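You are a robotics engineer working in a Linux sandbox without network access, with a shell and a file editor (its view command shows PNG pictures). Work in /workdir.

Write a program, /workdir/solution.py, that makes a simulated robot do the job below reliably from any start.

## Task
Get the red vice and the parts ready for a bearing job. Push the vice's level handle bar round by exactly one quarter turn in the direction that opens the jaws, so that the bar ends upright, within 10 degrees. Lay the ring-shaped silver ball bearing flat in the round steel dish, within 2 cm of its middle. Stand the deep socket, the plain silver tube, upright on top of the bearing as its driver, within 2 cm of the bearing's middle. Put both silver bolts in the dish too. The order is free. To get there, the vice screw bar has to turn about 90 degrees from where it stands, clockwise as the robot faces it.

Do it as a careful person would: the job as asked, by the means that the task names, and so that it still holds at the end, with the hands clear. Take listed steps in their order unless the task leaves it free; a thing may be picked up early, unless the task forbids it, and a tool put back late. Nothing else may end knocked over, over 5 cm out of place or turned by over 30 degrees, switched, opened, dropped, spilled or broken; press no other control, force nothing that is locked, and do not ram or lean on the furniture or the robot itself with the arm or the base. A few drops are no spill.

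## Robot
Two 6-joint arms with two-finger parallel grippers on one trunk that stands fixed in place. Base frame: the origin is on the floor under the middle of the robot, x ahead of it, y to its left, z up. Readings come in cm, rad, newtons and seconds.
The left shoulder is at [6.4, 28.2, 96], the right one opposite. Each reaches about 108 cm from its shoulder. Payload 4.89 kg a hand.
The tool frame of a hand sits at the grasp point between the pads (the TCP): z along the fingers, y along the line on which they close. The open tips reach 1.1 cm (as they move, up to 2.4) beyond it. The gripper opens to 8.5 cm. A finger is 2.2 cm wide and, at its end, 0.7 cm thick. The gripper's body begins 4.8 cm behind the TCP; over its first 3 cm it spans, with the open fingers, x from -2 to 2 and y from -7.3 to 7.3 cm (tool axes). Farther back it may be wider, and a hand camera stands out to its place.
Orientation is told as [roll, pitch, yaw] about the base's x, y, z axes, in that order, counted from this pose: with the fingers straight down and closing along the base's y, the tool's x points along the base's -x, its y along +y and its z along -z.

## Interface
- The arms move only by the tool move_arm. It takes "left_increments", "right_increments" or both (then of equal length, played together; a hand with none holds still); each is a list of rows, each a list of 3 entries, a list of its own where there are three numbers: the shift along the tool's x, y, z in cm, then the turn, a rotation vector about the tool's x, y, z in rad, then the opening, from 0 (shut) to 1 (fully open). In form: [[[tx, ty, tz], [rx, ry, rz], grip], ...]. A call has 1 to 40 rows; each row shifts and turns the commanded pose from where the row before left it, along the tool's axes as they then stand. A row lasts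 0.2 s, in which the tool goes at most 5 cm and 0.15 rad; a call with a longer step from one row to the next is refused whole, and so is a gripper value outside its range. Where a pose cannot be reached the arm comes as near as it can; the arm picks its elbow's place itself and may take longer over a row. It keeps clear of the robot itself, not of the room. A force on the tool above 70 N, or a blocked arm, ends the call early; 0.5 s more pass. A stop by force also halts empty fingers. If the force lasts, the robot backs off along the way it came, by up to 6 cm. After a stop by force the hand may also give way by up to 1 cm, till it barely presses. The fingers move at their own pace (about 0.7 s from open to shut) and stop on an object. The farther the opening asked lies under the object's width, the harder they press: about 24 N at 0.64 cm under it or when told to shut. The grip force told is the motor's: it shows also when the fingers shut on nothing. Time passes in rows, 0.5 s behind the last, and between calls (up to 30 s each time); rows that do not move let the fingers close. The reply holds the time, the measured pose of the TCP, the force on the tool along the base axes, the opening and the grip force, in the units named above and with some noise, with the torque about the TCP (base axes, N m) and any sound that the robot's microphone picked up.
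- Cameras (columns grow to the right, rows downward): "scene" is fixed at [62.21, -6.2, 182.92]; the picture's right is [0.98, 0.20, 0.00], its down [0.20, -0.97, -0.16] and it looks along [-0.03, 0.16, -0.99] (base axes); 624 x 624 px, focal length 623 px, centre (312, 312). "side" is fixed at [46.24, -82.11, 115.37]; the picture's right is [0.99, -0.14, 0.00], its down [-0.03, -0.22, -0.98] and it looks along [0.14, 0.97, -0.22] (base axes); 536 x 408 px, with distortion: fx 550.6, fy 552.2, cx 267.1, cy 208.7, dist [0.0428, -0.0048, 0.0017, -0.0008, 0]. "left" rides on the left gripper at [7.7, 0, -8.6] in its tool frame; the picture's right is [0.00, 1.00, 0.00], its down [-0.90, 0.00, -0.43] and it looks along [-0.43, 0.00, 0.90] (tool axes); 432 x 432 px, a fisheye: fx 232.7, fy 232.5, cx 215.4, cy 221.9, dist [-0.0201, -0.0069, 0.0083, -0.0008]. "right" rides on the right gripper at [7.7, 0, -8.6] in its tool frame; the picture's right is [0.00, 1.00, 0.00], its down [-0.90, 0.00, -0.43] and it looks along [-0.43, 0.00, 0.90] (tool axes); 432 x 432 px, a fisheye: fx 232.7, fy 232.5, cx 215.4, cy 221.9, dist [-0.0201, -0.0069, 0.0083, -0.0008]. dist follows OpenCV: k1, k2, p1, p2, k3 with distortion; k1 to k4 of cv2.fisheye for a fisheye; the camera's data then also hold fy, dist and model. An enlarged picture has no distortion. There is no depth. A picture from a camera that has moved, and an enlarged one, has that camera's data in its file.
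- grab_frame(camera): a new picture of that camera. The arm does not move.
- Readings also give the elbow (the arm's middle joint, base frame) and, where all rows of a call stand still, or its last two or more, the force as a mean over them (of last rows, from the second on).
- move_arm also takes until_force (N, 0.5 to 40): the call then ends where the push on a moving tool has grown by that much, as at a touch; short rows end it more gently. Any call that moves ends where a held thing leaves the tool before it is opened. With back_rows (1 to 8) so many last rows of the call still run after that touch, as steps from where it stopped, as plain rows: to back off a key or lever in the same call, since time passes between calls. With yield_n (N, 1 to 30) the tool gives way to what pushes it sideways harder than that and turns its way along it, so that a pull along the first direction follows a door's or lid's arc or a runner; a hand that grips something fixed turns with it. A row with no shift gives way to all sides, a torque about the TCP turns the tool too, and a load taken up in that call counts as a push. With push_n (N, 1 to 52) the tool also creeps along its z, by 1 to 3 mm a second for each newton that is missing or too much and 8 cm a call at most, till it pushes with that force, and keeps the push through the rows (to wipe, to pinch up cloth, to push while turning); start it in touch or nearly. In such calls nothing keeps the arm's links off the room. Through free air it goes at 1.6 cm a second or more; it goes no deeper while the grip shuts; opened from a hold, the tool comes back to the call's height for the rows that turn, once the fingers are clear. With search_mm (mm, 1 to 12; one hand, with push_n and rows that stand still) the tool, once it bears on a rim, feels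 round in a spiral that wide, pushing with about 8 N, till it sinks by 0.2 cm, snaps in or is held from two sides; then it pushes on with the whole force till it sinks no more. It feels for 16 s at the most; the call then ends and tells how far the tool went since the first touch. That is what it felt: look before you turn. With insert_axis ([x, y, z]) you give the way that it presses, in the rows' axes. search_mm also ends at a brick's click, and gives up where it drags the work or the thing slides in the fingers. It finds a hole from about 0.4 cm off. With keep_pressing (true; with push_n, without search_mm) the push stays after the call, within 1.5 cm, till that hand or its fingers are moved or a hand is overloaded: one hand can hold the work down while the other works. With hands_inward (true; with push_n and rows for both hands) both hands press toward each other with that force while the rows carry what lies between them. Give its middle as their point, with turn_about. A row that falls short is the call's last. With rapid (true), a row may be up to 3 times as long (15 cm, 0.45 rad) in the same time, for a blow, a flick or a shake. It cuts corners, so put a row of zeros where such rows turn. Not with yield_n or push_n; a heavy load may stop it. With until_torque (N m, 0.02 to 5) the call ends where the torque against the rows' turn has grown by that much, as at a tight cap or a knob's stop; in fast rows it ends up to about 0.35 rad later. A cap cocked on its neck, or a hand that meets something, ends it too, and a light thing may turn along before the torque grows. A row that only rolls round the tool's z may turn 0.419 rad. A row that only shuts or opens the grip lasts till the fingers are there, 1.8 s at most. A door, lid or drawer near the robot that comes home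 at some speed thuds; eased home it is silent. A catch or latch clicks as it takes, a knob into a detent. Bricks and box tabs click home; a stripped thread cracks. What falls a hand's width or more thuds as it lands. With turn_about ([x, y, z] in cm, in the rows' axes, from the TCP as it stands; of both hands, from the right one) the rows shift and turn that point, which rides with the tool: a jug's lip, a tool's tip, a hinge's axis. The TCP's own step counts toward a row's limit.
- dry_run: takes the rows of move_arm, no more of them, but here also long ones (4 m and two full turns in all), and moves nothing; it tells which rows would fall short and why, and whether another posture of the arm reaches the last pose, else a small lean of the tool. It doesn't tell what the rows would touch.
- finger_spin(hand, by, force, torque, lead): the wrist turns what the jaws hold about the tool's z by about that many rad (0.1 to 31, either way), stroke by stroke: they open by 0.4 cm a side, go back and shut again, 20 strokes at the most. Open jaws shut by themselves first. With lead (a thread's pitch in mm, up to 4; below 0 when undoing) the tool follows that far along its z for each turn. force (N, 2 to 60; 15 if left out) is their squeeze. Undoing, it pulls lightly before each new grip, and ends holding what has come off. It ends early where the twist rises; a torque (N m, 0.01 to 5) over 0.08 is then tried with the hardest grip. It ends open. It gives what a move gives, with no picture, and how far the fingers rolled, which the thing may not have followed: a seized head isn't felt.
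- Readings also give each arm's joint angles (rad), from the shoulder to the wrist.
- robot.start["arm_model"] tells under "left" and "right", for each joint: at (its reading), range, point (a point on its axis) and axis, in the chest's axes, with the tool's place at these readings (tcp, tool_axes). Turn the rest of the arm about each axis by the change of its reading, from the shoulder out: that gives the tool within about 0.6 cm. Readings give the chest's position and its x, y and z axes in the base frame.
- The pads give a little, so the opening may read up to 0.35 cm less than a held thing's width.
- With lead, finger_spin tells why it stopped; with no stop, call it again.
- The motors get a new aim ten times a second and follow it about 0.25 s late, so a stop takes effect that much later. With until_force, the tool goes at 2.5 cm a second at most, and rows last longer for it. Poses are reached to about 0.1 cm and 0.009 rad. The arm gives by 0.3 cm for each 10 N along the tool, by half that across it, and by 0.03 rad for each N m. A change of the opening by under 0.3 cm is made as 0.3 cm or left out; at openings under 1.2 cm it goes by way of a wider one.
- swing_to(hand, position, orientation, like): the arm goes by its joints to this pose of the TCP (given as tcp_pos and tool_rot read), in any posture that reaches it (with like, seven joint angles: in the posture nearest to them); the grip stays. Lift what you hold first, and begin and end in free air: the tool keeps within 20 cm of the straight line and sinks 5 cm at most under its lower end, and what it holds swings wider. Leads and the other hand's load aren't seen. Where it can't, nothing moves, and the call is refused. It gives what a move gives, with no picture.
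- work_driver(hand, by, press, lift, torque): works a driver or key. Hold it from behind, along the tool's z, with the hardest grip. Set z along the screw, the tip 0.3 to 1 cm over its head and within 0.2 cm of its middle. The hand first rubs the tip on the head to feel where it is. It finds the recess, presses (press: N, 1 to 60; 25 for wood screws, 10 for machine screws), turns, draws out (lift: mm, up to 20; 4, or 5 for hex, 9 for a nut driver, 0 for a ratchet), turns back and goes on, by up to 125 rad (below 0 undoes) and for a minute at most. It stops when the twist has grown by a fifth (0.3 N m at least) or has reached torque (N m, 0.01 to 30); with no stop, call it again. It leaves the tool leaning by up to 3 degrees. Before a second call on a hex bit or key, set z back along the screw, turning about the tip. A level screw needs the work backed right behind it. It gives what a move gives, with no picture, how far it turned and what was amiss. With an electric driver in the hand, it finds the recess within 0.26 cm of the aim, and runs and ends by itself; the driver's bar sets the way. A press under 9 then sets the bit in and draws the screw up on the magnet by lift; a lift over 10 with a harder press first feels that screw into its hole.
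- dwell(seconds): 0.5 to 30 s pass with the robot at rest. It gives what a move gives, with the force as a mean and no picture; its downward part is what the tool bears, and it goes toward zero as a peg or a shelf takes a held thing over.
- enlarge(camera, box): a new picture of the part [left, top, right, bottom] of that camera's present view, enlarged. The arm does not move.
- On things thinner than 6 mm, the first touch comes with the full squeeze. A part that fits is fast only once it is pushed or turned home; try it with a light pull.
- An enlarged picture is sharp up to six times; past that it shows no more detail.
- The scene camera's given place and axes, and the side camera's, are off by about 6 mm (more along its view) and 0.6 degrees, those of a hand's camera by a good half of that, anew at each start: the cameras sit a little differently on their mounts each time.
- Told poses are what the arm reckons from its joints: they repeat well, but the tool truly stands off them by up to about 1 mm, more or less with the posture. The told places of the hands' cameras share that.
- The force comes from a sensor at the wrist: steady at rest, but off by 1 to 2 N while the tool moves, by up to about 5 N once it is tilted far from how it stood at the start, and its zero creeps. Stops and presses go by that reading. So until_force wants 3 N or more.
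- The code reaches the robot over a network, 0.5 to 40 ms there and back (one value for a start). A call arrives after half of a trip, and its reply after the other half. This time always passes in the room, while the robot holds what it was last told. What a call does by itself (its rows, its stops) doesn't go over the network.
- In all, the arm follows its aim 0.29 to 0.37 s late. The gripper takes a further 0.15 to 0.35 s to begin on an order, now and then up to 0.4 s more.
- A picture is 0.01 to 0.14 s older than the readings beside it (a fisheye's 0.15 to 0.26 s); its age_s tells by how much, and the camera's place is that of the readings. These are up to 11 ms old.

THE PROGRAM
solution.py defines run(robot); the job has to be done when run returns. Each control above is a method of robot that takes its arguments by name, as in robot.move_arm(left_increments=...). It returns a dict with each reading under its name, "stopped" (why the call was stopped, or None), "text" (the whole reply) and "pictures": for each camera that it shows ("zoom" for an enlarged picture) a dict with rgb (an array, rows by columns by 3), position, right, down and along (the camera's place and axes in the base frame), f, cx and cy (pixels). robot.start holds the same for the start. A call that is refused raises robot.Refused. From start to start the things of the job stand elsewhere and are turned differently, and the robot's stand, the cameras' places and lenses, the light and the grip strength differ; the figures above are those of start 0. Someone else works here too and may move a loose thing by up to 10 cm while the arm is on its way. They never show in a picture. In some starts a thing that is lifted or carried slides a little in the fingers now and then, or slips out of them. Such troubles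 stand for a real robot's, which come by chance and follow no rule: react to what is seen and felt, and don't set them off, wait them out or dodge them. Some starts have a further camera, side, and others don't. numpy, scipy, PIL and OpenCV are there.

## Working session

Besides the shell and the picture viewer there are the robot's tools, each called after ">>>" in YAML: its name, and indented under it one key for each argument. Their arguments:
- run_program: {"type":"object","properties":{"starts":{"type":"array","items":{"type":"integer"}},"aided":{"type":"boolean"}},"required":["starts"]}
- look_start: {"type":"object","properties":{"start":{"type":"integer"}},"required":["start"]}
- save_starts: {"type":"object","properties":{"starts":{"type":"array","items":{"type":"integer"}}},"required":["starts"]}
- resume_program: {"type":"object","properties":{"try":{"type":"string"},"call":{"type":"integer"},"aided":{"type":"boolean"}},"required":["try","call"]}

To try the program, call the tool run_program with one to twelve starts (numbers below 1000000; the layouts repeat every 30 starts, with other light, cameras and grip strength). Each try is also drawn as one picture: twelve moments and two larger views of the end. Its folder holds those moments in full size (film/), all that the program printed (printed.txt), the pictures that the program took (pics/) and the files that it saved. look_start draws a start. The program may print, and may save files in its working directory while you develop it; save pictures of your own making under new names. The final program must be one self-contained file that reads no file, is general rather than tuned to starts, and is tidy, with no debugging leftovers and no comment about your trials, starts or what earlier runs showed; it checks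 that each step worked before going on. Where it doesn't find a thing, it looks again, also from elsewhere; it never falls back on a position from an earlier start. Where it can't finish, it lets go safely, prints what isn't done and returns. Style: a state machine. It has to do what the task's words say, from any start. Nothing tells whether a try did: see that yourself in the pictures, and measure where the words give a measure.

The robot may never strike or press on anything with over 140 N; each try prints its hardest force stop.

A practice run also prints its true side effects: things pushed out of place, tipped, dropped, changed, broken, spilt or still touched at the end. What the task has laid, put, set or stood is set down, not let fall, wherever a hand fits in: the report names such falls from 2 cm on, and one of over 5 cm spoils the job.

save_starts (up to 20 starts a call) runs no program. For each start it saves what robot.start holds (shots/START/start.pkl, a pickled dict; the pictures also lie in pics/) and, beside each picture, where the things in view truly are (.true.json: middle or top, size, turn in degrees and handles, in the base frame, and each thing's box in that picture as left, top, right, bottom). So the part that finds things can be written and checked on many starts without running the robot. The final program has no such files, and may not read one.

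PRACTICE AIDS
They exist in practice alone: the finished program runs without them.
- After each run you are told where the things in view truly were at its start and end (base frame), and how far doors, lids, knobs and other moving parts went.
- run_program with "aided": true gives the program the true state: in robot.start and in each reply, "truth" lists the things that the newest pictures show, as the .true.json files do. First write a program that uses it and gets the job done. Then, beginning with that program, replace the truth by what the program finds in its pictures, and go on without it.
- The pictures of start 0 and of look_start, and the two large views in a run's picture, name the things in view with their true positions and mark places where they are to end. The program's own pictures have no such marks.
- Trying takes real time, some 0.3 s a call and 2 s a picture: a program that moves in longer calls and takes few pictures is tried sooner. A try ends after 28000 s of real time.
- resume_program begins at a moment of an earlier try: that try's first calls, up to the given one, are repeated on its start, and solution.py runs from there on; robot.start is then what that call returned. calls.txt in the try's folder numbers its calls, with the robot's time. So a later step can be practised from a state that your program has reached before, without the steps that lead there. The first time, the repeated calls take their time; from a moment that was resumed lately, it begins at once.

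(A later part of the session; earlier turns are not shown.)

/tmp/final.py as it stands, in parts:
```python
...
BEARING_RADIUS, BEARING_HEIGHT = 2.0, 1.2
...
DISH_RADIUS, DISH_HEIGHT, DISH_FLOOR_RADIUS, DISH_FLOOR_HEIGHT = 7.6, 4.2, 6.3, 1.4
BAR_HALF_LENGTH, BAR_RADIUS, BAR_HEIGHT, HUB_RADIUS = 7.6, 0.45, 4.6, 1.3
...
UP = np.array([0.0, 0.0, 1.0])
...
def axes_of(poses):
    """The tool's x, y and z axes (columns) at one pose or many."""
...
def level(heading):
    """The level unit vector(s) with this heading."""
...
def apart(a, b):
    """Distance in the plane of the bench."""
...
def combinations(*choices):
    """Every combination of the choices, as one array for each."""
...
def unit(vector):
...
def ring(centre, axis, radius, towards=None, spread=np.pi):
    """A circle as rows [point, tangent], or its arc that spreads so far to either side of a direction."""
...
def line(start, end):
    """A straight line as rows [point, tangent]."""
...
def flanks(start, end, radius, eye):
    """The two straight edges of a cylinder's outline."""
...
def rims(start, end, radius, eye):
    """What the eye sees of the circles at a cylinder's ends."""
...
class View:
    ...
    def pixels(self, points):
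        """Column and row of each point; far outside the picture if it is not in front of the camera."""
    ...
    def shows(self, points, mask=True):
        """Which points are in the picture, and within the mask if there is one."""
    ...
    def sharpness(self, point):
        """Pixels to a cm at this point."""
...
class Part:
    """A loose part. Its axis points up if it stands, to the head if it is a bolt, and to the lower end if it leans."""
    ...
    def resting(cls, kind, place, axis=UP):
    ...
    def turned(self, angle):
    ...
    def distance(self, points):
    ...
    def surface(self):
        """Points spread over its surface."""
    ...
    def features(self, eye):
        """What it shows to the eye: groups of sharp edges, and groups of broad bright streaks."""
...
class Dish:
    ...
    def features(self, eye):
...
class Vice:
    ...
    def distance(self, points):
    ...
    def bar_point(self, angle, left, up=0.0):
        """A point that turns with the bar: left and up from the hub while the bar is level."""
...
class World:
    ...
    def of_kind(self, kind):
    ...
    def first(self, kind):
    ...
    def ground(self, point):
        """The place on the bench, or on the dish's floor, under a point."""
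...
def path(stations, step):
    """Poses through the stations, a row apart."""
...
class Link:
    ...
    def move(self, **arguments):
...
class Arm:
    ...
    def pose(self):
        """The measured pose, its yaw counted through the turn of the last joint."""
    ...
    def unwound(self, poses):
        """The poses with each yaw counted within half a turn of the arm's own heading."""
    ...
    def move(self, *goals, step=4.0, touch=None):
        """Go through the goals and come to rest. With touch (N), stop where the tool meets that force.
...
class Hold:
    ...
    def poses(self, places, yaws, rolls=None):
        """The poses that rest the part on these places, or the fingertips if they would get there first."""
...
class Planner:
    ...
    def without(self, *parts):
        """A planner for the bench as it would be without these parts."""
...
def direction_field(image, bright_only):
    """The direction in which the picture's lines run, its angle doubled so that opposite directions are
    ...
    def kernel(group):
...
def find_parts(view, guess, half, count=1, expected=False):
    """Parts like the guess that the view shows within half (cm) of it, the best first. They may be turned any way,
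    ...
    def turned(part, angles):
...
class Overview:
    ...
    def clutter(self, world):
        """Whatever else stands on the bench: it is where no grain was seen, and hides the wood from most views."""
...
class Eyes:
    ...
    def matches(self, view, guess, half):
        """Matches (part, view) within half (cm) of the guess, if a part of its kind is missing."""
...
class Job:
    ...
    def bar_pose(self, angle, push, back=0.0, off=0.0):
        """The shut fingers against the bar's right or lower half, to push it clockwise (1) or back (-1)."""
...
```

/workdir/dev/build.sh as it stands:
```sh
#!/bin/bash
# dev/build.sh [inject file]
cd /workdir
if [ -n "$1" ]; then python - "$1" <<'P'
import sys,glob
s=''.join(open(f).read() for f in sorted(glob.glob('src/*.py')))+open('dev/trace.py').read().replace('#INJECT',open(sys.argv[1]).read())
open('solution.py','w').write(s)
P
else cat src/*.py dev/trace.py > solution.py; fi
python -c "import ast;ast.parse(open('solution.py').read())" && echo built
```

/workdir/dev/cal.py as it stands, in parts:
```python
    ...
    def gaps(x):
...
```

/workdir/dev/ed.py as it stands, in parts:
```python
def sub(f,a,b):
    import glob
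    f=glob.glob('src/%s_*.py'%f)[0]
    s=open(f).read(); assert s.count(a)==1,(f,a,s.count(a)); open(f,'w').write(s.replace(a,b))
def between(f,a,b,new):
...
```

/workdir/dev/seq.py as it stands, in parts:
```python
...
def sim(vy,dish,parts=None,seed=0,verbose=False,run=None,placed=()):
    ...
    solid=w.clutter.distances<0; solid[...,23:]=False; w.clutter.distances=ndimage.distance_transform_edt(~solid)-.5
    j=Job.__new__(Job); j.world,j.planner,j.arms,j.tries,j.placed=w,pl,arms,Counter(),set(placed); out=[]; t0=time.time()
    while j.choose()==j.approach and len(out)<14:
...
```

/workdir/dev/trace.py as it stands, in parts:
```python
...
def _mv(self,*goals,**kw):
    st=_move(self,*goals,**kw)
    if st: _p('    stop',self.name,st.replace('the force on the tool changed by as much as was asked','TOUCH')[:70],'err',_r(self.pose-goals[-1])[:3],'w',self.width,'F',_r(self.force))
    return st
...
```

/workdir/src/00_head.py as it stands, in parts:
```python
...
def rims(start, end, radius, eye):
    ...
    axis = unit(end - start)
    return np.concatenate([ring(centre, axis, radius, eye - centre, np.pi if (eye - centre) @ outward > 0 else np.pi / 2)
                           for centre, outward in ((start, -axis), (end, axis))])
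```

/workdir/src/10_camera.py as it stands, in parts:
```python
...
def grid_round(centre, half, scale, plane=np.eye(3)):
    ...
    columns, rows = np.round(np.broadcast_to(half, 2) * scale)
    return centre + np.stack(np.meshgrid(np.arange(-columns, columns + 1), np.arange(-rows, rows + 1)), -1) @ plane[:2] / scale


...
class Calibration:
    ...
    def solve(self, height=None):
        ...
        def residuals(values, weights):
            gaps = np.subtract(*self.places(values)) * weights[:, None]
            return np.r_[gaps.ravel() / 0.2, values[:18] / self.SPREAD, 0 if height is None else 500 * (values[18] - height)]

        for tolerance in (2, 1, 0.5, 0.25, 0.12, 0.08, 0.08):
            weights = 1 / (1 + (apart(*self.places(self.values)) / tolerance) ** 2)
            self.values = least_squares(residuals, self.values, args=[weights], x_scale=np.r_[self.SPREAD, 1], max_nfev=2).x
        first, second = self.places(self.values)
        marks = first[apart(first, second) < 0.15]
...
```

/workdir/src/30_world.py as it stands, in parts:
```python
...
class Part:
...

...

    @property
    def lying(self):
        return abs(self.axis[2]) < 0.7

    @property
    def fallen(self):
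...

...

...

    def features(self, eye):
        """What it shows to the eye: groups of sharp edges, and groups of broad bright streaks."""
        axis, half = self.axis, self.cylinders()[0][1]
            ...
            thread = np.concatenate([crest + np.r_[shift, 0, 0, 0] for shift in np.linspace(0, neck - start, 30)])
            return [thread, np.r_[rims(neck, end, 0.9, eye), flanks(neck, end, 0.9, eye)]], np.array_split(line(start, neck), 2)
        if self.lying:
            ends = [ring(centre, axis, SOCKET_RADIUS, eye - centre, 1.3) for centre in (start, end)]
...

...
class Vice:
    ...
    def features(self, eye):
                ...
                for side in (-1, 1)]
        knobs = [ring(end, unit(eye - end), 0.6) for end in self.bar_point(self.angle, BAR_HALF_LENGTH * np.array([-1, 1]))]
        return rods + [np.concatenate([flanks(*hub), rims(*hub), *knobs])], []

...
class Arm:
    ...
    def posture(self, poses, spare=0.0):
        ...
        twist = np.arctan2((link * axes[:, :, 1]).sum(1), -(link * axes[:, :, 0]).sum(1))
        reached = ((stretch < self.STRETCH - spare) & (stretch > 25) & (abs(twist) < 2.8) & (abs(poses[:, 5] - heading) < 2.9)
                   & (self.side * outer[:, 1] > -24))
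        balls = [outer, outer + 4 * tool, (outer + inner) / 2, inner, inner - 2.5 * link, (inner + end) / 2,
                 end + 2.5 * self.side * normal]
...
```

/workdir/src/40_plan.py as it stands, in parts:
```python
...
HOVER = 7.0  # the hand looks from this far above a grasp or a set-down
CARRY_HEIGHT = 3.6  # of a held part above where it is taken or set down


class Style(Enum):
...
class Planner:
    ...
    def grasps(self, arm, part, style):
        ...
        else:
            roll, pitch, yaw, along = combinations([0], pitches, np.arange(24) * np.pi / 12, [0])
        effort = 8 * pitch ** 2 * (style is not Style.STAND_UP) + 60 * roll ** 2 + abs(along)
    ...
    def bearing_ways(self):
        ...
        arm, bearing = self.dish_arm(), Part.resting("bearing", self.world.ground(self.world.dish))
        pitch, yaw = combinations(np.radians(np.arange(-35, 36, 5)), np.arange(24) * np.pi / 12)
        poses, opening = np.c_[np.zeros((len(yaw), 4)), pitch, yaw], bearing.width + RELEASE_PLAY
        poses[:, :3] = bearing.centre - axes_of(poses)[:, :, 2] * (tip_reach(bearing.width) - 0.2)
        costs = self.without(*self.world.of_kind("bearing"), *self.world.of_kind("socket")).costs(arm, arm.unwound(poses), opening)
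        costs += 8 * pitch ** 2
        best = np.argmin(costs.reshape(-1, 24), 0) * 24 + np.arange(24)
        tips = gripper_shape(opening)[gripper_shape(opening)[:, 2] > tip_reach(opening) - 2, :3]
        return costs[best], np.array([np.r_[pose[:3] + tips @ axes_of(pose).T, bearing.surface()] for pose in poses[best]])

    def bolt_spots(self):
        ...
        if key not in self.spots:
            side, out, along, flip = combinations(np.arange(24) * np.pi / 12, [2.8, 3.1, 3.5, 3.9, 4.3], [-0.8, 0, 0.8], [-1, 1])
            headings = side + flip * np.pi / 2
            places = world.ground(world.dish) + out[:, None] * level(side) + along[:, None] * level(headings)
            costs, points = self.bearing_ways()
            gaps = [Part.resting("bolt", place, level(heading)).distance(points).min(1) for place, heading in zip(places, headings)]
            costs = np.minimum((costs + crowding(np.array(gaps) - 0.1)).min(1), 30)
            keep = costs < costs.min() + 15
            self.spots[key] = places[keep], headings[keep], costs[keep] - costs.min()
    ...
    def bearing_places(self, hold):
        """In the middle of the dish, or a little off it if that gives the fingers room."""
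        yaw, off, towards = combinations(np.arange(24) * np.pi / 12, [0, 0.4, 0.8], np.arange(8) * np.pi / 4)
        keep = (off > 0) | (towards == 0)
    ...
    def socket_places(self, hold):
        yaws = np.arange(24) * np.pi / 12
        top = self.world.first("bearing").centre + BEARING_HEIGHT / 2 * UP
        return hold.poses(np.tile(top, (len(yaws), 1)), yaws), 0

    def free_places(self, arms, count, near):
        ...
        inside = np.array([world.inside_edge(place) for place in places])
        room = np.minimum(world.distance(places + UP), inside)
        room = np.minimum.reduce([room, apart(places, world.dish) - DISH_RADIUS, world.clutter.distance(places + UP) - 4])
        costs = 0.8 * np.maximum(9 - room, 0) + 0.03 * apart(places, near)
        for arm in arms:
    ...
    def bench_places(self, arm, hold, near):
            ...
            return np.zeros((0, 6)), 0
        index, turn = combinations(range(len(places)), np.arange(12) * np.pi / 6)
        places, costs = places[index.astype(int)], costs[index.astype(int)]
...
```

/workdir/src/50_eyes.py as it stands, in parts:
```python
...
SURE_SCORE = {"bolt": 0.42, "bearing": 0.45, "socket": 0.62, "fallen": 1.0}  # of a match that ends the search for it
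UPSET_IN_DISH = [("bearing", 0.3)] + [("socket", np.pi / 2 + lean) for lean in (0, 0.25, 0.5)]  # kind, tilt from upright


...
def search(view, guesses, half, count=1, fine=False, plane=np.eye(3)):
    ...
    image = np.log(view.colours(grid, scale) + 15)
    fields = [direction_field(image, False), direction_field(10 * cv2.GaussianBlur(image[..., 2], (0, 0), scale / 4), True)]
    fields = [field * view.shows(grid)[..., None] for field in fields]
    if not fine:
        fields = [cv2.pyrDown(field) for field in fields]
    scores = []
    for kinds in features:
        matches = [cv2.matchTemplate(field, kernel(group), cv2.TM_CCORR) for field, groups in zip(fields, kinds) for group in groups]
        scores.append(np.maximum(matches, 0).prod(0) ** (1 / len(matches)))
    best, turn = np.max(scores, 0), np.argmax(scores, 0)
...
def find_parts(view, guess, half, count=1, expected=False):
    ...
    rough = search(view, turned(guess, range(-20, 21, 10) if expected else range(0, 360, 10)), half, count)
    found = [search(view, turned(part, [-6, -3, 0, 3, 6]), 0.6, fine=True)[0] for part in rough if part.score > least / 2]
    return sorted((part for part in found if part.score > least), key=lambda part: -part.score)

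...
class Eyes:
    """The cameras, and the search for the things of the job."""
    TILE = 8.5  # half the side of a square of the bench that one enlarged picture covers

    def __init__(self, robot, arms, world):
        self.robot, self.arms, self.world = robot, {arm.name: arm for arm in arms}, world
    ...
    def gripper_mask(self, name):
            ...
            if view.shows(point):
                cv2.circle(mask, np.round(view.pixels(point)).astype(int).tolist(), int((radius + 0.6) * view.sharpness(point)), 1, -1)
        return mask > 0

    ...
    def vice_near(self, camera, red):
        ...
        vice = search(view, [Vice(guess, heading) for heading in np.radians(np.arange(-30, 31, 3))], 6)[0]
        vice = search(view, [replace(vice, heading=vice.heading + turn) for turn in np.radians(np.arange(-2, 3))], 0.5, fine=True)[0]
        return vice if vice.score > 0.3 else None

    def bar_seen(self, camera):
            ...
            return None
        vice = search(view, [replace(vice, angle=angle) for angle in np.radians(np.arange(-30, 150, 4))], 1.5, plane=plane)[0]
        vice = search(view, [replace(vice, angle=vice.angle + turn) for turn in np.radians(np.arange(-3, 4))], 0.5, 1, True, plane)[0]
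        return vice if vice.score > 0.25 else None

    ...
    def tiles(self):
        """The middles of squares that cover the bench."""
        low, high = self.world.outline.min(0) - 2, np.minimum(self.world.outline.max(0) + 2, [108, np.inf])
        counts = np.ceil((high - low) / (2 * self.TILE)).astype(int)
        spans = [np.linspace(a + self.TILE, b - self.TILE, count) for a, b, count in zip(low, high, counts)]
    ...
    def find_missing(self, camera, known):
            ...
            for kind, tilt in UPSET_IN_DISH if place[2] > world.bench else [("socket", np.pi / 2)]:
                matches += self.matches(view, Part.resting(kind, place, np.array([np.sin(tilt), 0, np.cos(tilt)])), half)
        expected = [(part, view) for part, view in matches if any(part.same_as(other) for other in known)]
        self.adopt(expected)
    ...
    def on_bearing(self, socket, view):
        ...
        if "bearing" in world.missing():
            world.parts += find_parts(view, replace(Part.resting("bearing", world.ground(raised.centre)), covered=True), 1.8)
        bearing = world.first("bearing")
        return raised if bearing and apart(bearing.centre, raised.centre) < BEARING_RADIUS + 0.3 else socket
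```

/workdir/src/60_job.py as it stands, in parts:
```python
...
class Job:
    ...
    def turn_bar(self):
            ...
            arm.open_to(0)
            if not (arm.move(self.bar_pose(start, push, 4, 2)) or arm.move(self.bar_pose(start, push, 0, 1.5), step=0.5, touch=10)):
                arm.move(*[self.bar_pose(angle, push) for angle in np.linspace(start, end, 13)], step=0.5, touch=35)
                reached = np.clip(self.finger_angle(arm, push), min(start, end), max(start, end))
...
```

```bash
cd /workdir && cp -r src /tmp/src_before && python - <<'E'
import sys; sys.path.insert(0,'dev')
from ed import *
sub('00','''    return np.concatenate([ring(centre, axis, radius, eye - centre, np.pi if (eye - centre) @ outward > 0 else np.pi / 2)
                           for centre, outward in ((start, -axis), (end, axis))])
''','''    spreads = [np.pi if facing > 0 else np.pi / 2 for facing in ((start - eye) @ axis, (eye - end) @ axis)]
    return np.concatenate([ring(centre, axis, radius, eye - centre, spread)
                           for centre, spread in zip((start, end), spreads)])
''')
sub('10','''    return centre + np.stack(np.meshgrid(np.arange(-columns, columns + 1), np.arange(-rows, rows + 1)), -1) @ plane[:2] / scale
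''','''    steps = np.stack(np.meshgrid(np.arange(-columns, columns + 1), np.arange(-rows, rows + 1)), -1)
    return centre + steps @ plane[:2] / scale
''')
sub('10','''            return np.r_[gaps.ravel() / 0.2, values[:18] / self.SPREAD, 0 if height is None else 500 * (values[18] - height)]
''','''            height_error = 0 if height is None else values[18] - height
            return np.r_[gaps.ravel() / 0.2, values[:18] / self.SPREAD, 500 * height_error]
''')
sub('10','''            self.values = least_squares(residuals, self.values, args=[weights], x_scale=np.r_[self.SPREAD, 1], max_nfev=2).x
''','''            fit = least_squares(residuals, self.values, args=[weights], x_scale=np.r_[self.SPREAD, 1], max_nfev=2)
            self.values = fit.x
''')
sub('30','''            return [thread, np.r_[rims(neck, end, 0.9, eye), flanks(neck, end, 0.9, eye)]], np.array_split(line(start, neck), 2)
''','''            head = np.r_[rims(neck, end, 0.9, eye), flanks(neck, end, 0.9, eye)]
            return [thread, head], np.array_split(line(start, neck), 2)
''')
sub('30','''        knobs = [ring(end, unit(eye - end), 0.6) for end in self.bar_point(self.angle, BAR_HALF_LENGTH * np.array([-1, 1]))]
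''','''        ends = self.bar_point(self.angle, BAR_HALF_LENGTH * np.array([-1, 1]))
        knobs = [ring(end, unit(eye - end), 0.6) for end in ends]
''')
sub('30','''        reached = ((stretch < self.STRETCH - spare) & (stretch > 25) & (abs(twist) < 2.8) & (abs(poses[:, 5] - heading) < 2.9)
                   & (self.side * outer[:, 1] > -24))
''','''        reached = ((stretch < self.STRETCH - spare) & (stretch > 25) & (self.side * outer[:, 1] > -24)
                   & (abs(twist) < 2.8) & (abs(poses[:, 5] - heading) < 2.9))
''')
sub('30','''    @property
    def force(self):
        return np.array(self.link.reading[self.name + "_force"])

''','')
sub('30','''    def features(self, eye):
        rim = ring(''','''    def features(self, _eye):
        rim = ring(''')
sub('40','''        costs = self.without(*self.world.of_kind("bearing"), *self.world.of_kind("socket")).costs(arm, arm.unwound(poses), opening)
        costs += 8 * pitch ** 2
''','''        among_bolts = self.without(*self.world.of_kind("bearing"), *self.world.of_kind("socket"))
        costs = among_bolts.costs(arm, arm.unwound(poses), opening) + 8 * pitch ** 2
''')
sub('40','''        return costs[best], np.array([np.r_[pose[:3] + tips @ axes_of(pose).T, bearing.surface()] for pose in poses[best]])
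''','''        points = [np.r_[pose[:3] + tips @ axes_of(pose).T, bearing.surface()] for pose in poses[best]]
        return costs[best], np.array(points)
''')
sub('40','''            side, out, along, flip = combinations(np.arange(24) * np.pi / 12, [2.8, 3.1, 3.5, 3.9, 4.3], [-0.8, 0, 0.8], [-1, 1])
''','''            side, out, along, flip = combinations(ALL_ROUND, [2.8, 3.1, 3.5, 3.9, 4.3], [-0.8, 0, 0.8], [-1, 1])
''')
sub('40','''            gaps = [Part.resting("bolt", place, level(heading)).distance(points).min(1) for place, heading in zip(places, headings)]
''','''            gaps = [Part.resting("bolt", place, level(heading)).distance(points).min(1)
                    for place, heading in zip(places, headings)]
''')
sub('40','''        room = np.minimum(world.distance(places + UP), inside)
        room = np.minimum.reduce([room, apart(places, world.dish) - DISH_RADIUS, world.clutter.distance(places + UP) - 4])
''','''        room = np.minimum.reduce([inside, world.distance(places + UP), world.clutter.distance(places + UP) - 4,
                                  apart(places, world.dish) - DISH_RADIUS])
''')
sub('40','''combinations([0], pitches, np.arange(24) * np.pi / 12, [0])''','''combinations([0], pitches, ALL_ROUND, [0])''')
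sub('40','''np.arange(-35, 36, 5)), np.arange(24) * np.pi / 12)''','''np.arange(-35, 36, 5)), ALL_ROUND)''')
sub('40','''        best = np.argmin(costs.reshape(-1, 24), 0) * 24 + np.arange(24)
''','''        count = len(ALL_ROUND)
        best = np.argmin(costs.reshape(-1, count), 0) * count + np.arange(count)  # the best pitch for each yaw
''')
sub('40','''combinations(np.arange(24) * np.pi / 12, [0, 0.4, 0.8], np.arange(8) * np.pi / 4)''','''combinations(ALL_ROUND, [0, 0.4, 0.8], ALL_ROUND[::3])''')
sub('40','''        yaws = np.arange(24) * np.pi / 12
        top = self.world.first("bearing").centre + BEARING_HEIGHT / 2 * UP
        return hold.poses(np.tile(top, (len(yaws), 1)), yaws), 0
''','''        top = self.world.first("bearing").centre + BEARING_HEIGHT / 2 * UP
        return hold.poses(np.tile(top, (len(ALL_ROUND), 1)), ALL_ROUND), 0
''')
sub('40','''combinations(range(len(places)), np.arange(12) * np.pi / 6)''','''combinations(range(len(places)), ALL_ROUND[::2])''')
sub('40','''CARRY_HEIGHT = 3.6  # of a held part above where it is taken or set down
''','''CARRY_HEIGHT = 3.6  # of a held part above where it is taken or set down
ALL_ROUND = np.arange(24) * np.pi / 12  # the headings that are tried
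''')
sub('50','''UPSET_IN_DISH = [("bearing", 0.3)] + [("socket", np.pi / 2 + lean) for lean in (0, 0.25, 0.5)]  # kind, tilt from upright
''','''UPSET_IN_DISH = [("bearing", 0.3)] + [("socket", np.pi / 2 + lean) for lean in (0, 0.25, 0.5)]  # kind, its tilt
''')
sub('50','''    fields = [direction_field(image, False), direction_field(10 * cv2.GaussianBlur(image[..., 2], (0, 0), scale / 4), True)]
    fields = [field * view.shows(grid)[..., None] for field in fields]
    if not fine:
        fields = [cv2.pyrDown(field) for field in fields]
''','''    sheen = 10 * cv2.GaussianBlur(image[..., 2], (0, 0), scale / 4)
    maps = [direction_field(image, False), direction_field(sheen, True)]
    maps = [lines * view.shows(grid)[..., None] for lines in maps]
    if not fine:
        maps = [cv2.pyrDown(lines) for lines in maps]
''')
sub('50','''        matches = [cv2.matchTemplate(field, kernel(group), cv2.TM_CCORR) for field, groups in zip(fields, kinds) for group in groups]
''','''        matches = [cv2.matchTemplate(lines, kernel(group), cv2.TM_CCORR)
                   for lines, groups in zip(maps, kinds) for group in groups]
''')
sub('50','''    found = [search(view, turned(part, [-6, -3, 0, 3, 6]), 0.6, fine=True)[0] for part in rough if part.score > least / 2]
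''','''    found = [search(view, turned(part, range(-6, 7, 3)), 0.6, fine=True)[0] for part in rough if part.score > least / 2]
''')
sub('50','''                cv2.circle(mask, np.round(view.pixels(point)).astype(int).tolist(), int((radius + 0.6) * view.sharpness(point)), 1, -1)
''','''                pixel = np.round(view.pixels(point)).astype(int).tolist()
                cv2.circle(mask, pixel, int((radius + 0.6) * view.sharpness(point)), 1, -1)
''')
sub('50','''        vice = search(view, [replace(vice, heading=vice.heading + turn) for turn in np.radians(np.arange(-2, 3))], 0.5, fine=True)[0]
''','''        guesses = [replace(vice, heading=vice.heading + turn) for turn in np.radians(np.arange(-2, 3))]
        vice = search(view, guesses, 0.5, fine=True)[0]
''')
sub('50','''        vice = search(view, [replace(vice, angle=angle) for angle in np.radians(np.arange(-30, 150, 4))], 1.5, plane=plane)[0]
        vice = search(view, [replace(vice, angle=vice.angle + turn) for turn in np.radians(np.arange(-3, 4))], 0.5, 1, True, plane)[0]
''','''        guesses = [replace(vice, angle=angle) for angle in np.radians(np.arange(-30, 150, 4))]
        vice = search(view, guesses, 1.5, plane=plane)[0]
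        guesses = [replace(vice, angle=vice.angle + turn) for turn in np.radians(np.arange(-3, 4))]
        vice = search(view, guesses, 0.5, fine=True, plane=plane)[0]
''')
sub('50','''                matches += self.matches(view, Part.resting(kind, place, np.array([np.sin(tilt), 0, np.cos(tilt)])), half)
''','''                axis = np.array([np.sin(tilt), 0, np.cos(tilt)])
                matches += self.matches(view, Part.resting(kind, place, axis), half)
''')
sub('50','''            world.parts += find_parts(view, replace(Part.resting("bearing", world.ground(raised.centre)), covered=True), 1.8)
''','''            guess = replace(Part.resting("bearing", world.ground(raised.centre)), covered=True)
            world.parts += find_parts(view, guess, 1.8)
''')
sub('50','''        low, high = self.world.outline.min(0) - 2, np.minimum(self.world.outline.max(0) + 2, [108, np.inf])
''','''        low, high = self.world.outline.min(0) - 2, np.minimum(self.world.outline.max(0) + 2, [self.FARTHEST, np.inf])
''')
sub('50','''    TILE = 8.5  # half the side of a square of the bench that one enlarged picture covers
''','''    TILE = 8.5  # half the side of a square of the bench that one enlarged picture covers
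    FARTHEST = 108  # ahead of the robot that an arm can still pick things up
''')
sub('60','''            if not (arm.move(self.bar_pose(start, push, 4, 2)) or arm.move(self.bar_pose(start, push, 0, 1.5), step=0.5, touch=10)):
''','''            stopped = (arm.move(self.bar_pose(start, push, 4, 2))
                       or arm.move(self.bar_pose(start, push, 0, 1.5), step=0.5, touch=10))
            if not stopped:
''')
s=open('dev/trace.py').read().replace("_r(self.force)","_r(self.link.reading[self.name+'_force'])"); open('dev/trace.py','w').write(s)
E
awk 'length>120{print FILENAME":"FNR": "$0}' src/*.py; dev/build.sh
sed -i 's/j.world,j.planner,j.arms,j.tries,j.placed=w,pl,arms,Counter(),set(placed);/j.world,j.planner,j.arms,j.tries,j.placed=w,pl,arms,Counter(),set(placed); j.bar_upright=True; j.misses=[]; j.eyes=type("E",(),dict(mistakes=[]))();/' dev/seq.py
ls runs/013_start45/world.pkl && python dev/seq.py "[(7,100,12),(12,88,13),(17,80,-5),(7,86,24)]"
```

```text
built
runs/013_start45/world.pkl
7 100 12 ok   rbo_1 lbo>4 lbo>6 lbe>3 rso_1 lso>1 29s
12 88 13 ok   lbo>2 lbo>1 lbe>2 rso_1 lso>0 6s
17 80 -5 ok   rbo>1 lbo>2 lbe>1 rso>0 17s
7 86 24 ok   lbo>3 lbo>2 lbe>4 rso_1 lso>1 11s
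```

```bash
cd /workdir && cat src/*.py > solution.py && python -c "import ast;ast.parse(open('solution.py').read())" && wc -l solution.py && grep -nE "open\(|pickle|print\(|truth|import " solution.py; grep -n "#" solution.py | grep -v -- "-----" | cut -c1-170
```

```text
1641 solution.py
9:from collections import Counter
10:from dataclasses import dataclass, field, replace
11:from enum import Enum, auto
12:from functools import lru_cache
13:from itertools import product
15:import cv2
16:import numpy as np
17:from scipy import ndimage
18:from scipy.optimize import least_squares
19:from scipy.spatial import KDTree
20:from scipy.spatial.transform import Rotation
1260:                print(f"Stopped in state {state.__name__}: {error!r}")
1636:        print("Not done: " + "; ".join(undone) + "." if undone else "The job is done.")
22:# Sizes of the things of the job.
28:# The vice as blocks from the middle of its bar: (from, to) along the screw, half width, top above the bench.
31:CLUTTER_HEIGHTS = (9.5, 14.5)  # least and most that is assumed of other things; only the grinder stands higher
36:WIDEST_ANGLE = 1.05  # off its axis that a camera is used
41:# Geometry
110:# Cameras
186:    SPREAD = np.repeat([0.3, 0.005, 0.3, 0.005, 0.6, 0.01], 3)  # of the fixes
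233:# What stands on the bench
248:    covered: bool = False  # a bearing with the socket on it
249:    mouth_seen: bool = False  # a fallen socket whose axis is known to point to its open end
333:    centre: np.ndarray  # of its foot
345:    centre: np.ndarray  # of the bar
346:    heading: float  # of the screw, away from the robot
347:    angle: float = 0.0  # of the bar, clockwise from level
392:    bench: float = None  # height of its top
393:    outline: np.ndarray = None  # polygon within which it is known to be
396:    dish: np.ndarray = None  # the middle of its foot
434:# The gripper and the arms
451:    outlines = [  # corners (y, z, half width in x), spacing, points across, radius
461:    balls += [(x, y, -5.4, 0.8) for x in (-1.2, 1.2) for y in (-1.5, 0, 1.5)]  # palm
462:    balls += [(3.2 * np.cos(a), 3.2 * np.sin(a), -9.9, 1.0) for a in np.arange(12) * np.pi / 6]  # body
464:    balls += [(-4.5, y, z, 1.2) for y in (-1.7, 0, 1.7) for z in (-8.3, -10.5)]  # connector box
465:    balls += [(8.2, 0, -9.6, 2.4), (5.3, 0, -11.4, 1.3)]  # camera
491:    UPPER, FORE, OFFSET, WRIST, HAND = 42.5, 39.2, 13.3, 10.0, 24.2  # link lengths
492:    LINK_RADIUS, FORE_BULK = 5.0, 1.6  # of the balls that cover the links, and what the forearm needs more underneath
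493:    STRETCH = 81.4  # farthest from shoulder to wrist with the elbow still a little bent
589:# Planning grasps, set-downs and the ways between them
591:TIP_GAP = 0.2  # left under the fingertips where they take a low part
592:SOCKET_GRIP_HEIGHT = 2.2  # of the fingertips above the foot of a standing socket
593:RELEASE_PLAY = 0.8  # by how much the fingers open to let go
594:HOVER = 7.0  # the hand looks from this far above a grasp or a set-down
595:CARRY_HEIGHT = 3.6  # of a held part above where it is taken or set down
596:ALL_ROUND = np.arange(24) * np.pi / 12  # the headings that are tried
601:    ACROSS = auto()  # by its sides, to be set down as it stood
602:    STAND_UP = auto()  # a fallen socket by its sides, to be turned upright
603:    ENDWISE = auto()  # a fallen socket by its ends, where there is no room beside it
614:    part: Part  # in the tool frame
615:    roll: float  # of the tool when the part is to be set down
686:    failures: list = field(default_factory=list)  # poses at which a grasp or a set-down went wrong
687:    spots: dict = field(default_factory=dict)  # what bolt_spots has worked out, by the dish's place and contents
712:        width, lowest = part.width, part.centre[2] - part.rest_height + TIP_GAP  # lowest: of the fingertips
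713:        if style is Style.STAND_UP:  # from its open end, which then comes up
753:        best = np.argmin(costs.reshape(-1, count), 0) * count + np.arange(count)  # the best pitch for each yaw
867:        if part.fallen:  # each way: straight into the dish or not, style, extra cost
912:# Finding things in pictures
914:LEAST_SCORE = {"bolt": 0.28, "bearing": 0.33, "socket": 0.45, "fallen": 0.38}  # of a match that may be the part
915:SURE_SCORE = {"bolt": 0.42, "bearing": 0.45, "socket": 0.62, "fallen": 1.0}  # of a match that ends the search for it
916:UPSET_IN_DISH = [("bearing", 0.3)] + [("socket", np.pi / 2 + lean) for lean in (0, 0.25, 0.5)]  # kind, its tilt
1038:        low &= (wood[0, ..., :1] <= 0) | (wood[..., :1].sum(0) <= 0)  # not where its foot is seen bare
1050:    TILE = 8.5  # half the side of a square of the bench that one enlarged picture covers
1051:    FARTHEST = 108  # ahead of the robot that an arm can still pick things up
1057:        self.mistakes = []  # parts that a closer look did not bear out
1178:        # From straight above, the socket on the bearing looks like its inner ring: the next camera has to tell.
1211:        if part.kind == "socket" and not part.lying:  # the bearing's inner ring looks like its top
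1232:# The job
1234:WORK_AREA = np.array([85.0, 2.0, 80.0]), (30, 42)  # where the cameras look for a bench: middle, half sides
1235:LOOKOUTS = [[66, 26, 114, 0, -0.4, 0], [78, 14, 112, 0, -0.2, -1.4],  # poses of the left hand, mirrored for the right
1237:BAR_LEVER, BAR_PITCH = 6.0, np.radians(-65)  # the shut fingers push this far from the hub, leaning so
1252:        self.placed = set()  # kinds of part that were set down in the dish: what fell into it may lean on something
1259:            except Exception as error:  # a refused call or anything unforeseen: still let go safely and report
1267:    # Moving about
1296:    # States: getting to know the bench
1359:    # States: the vice
1400:    # States: the parts
1494:        if self.askew(part):  # a slanting look would mislead
1498:        if seen is None:  # trust the survey only if it has shown the part here again since a look failed
```

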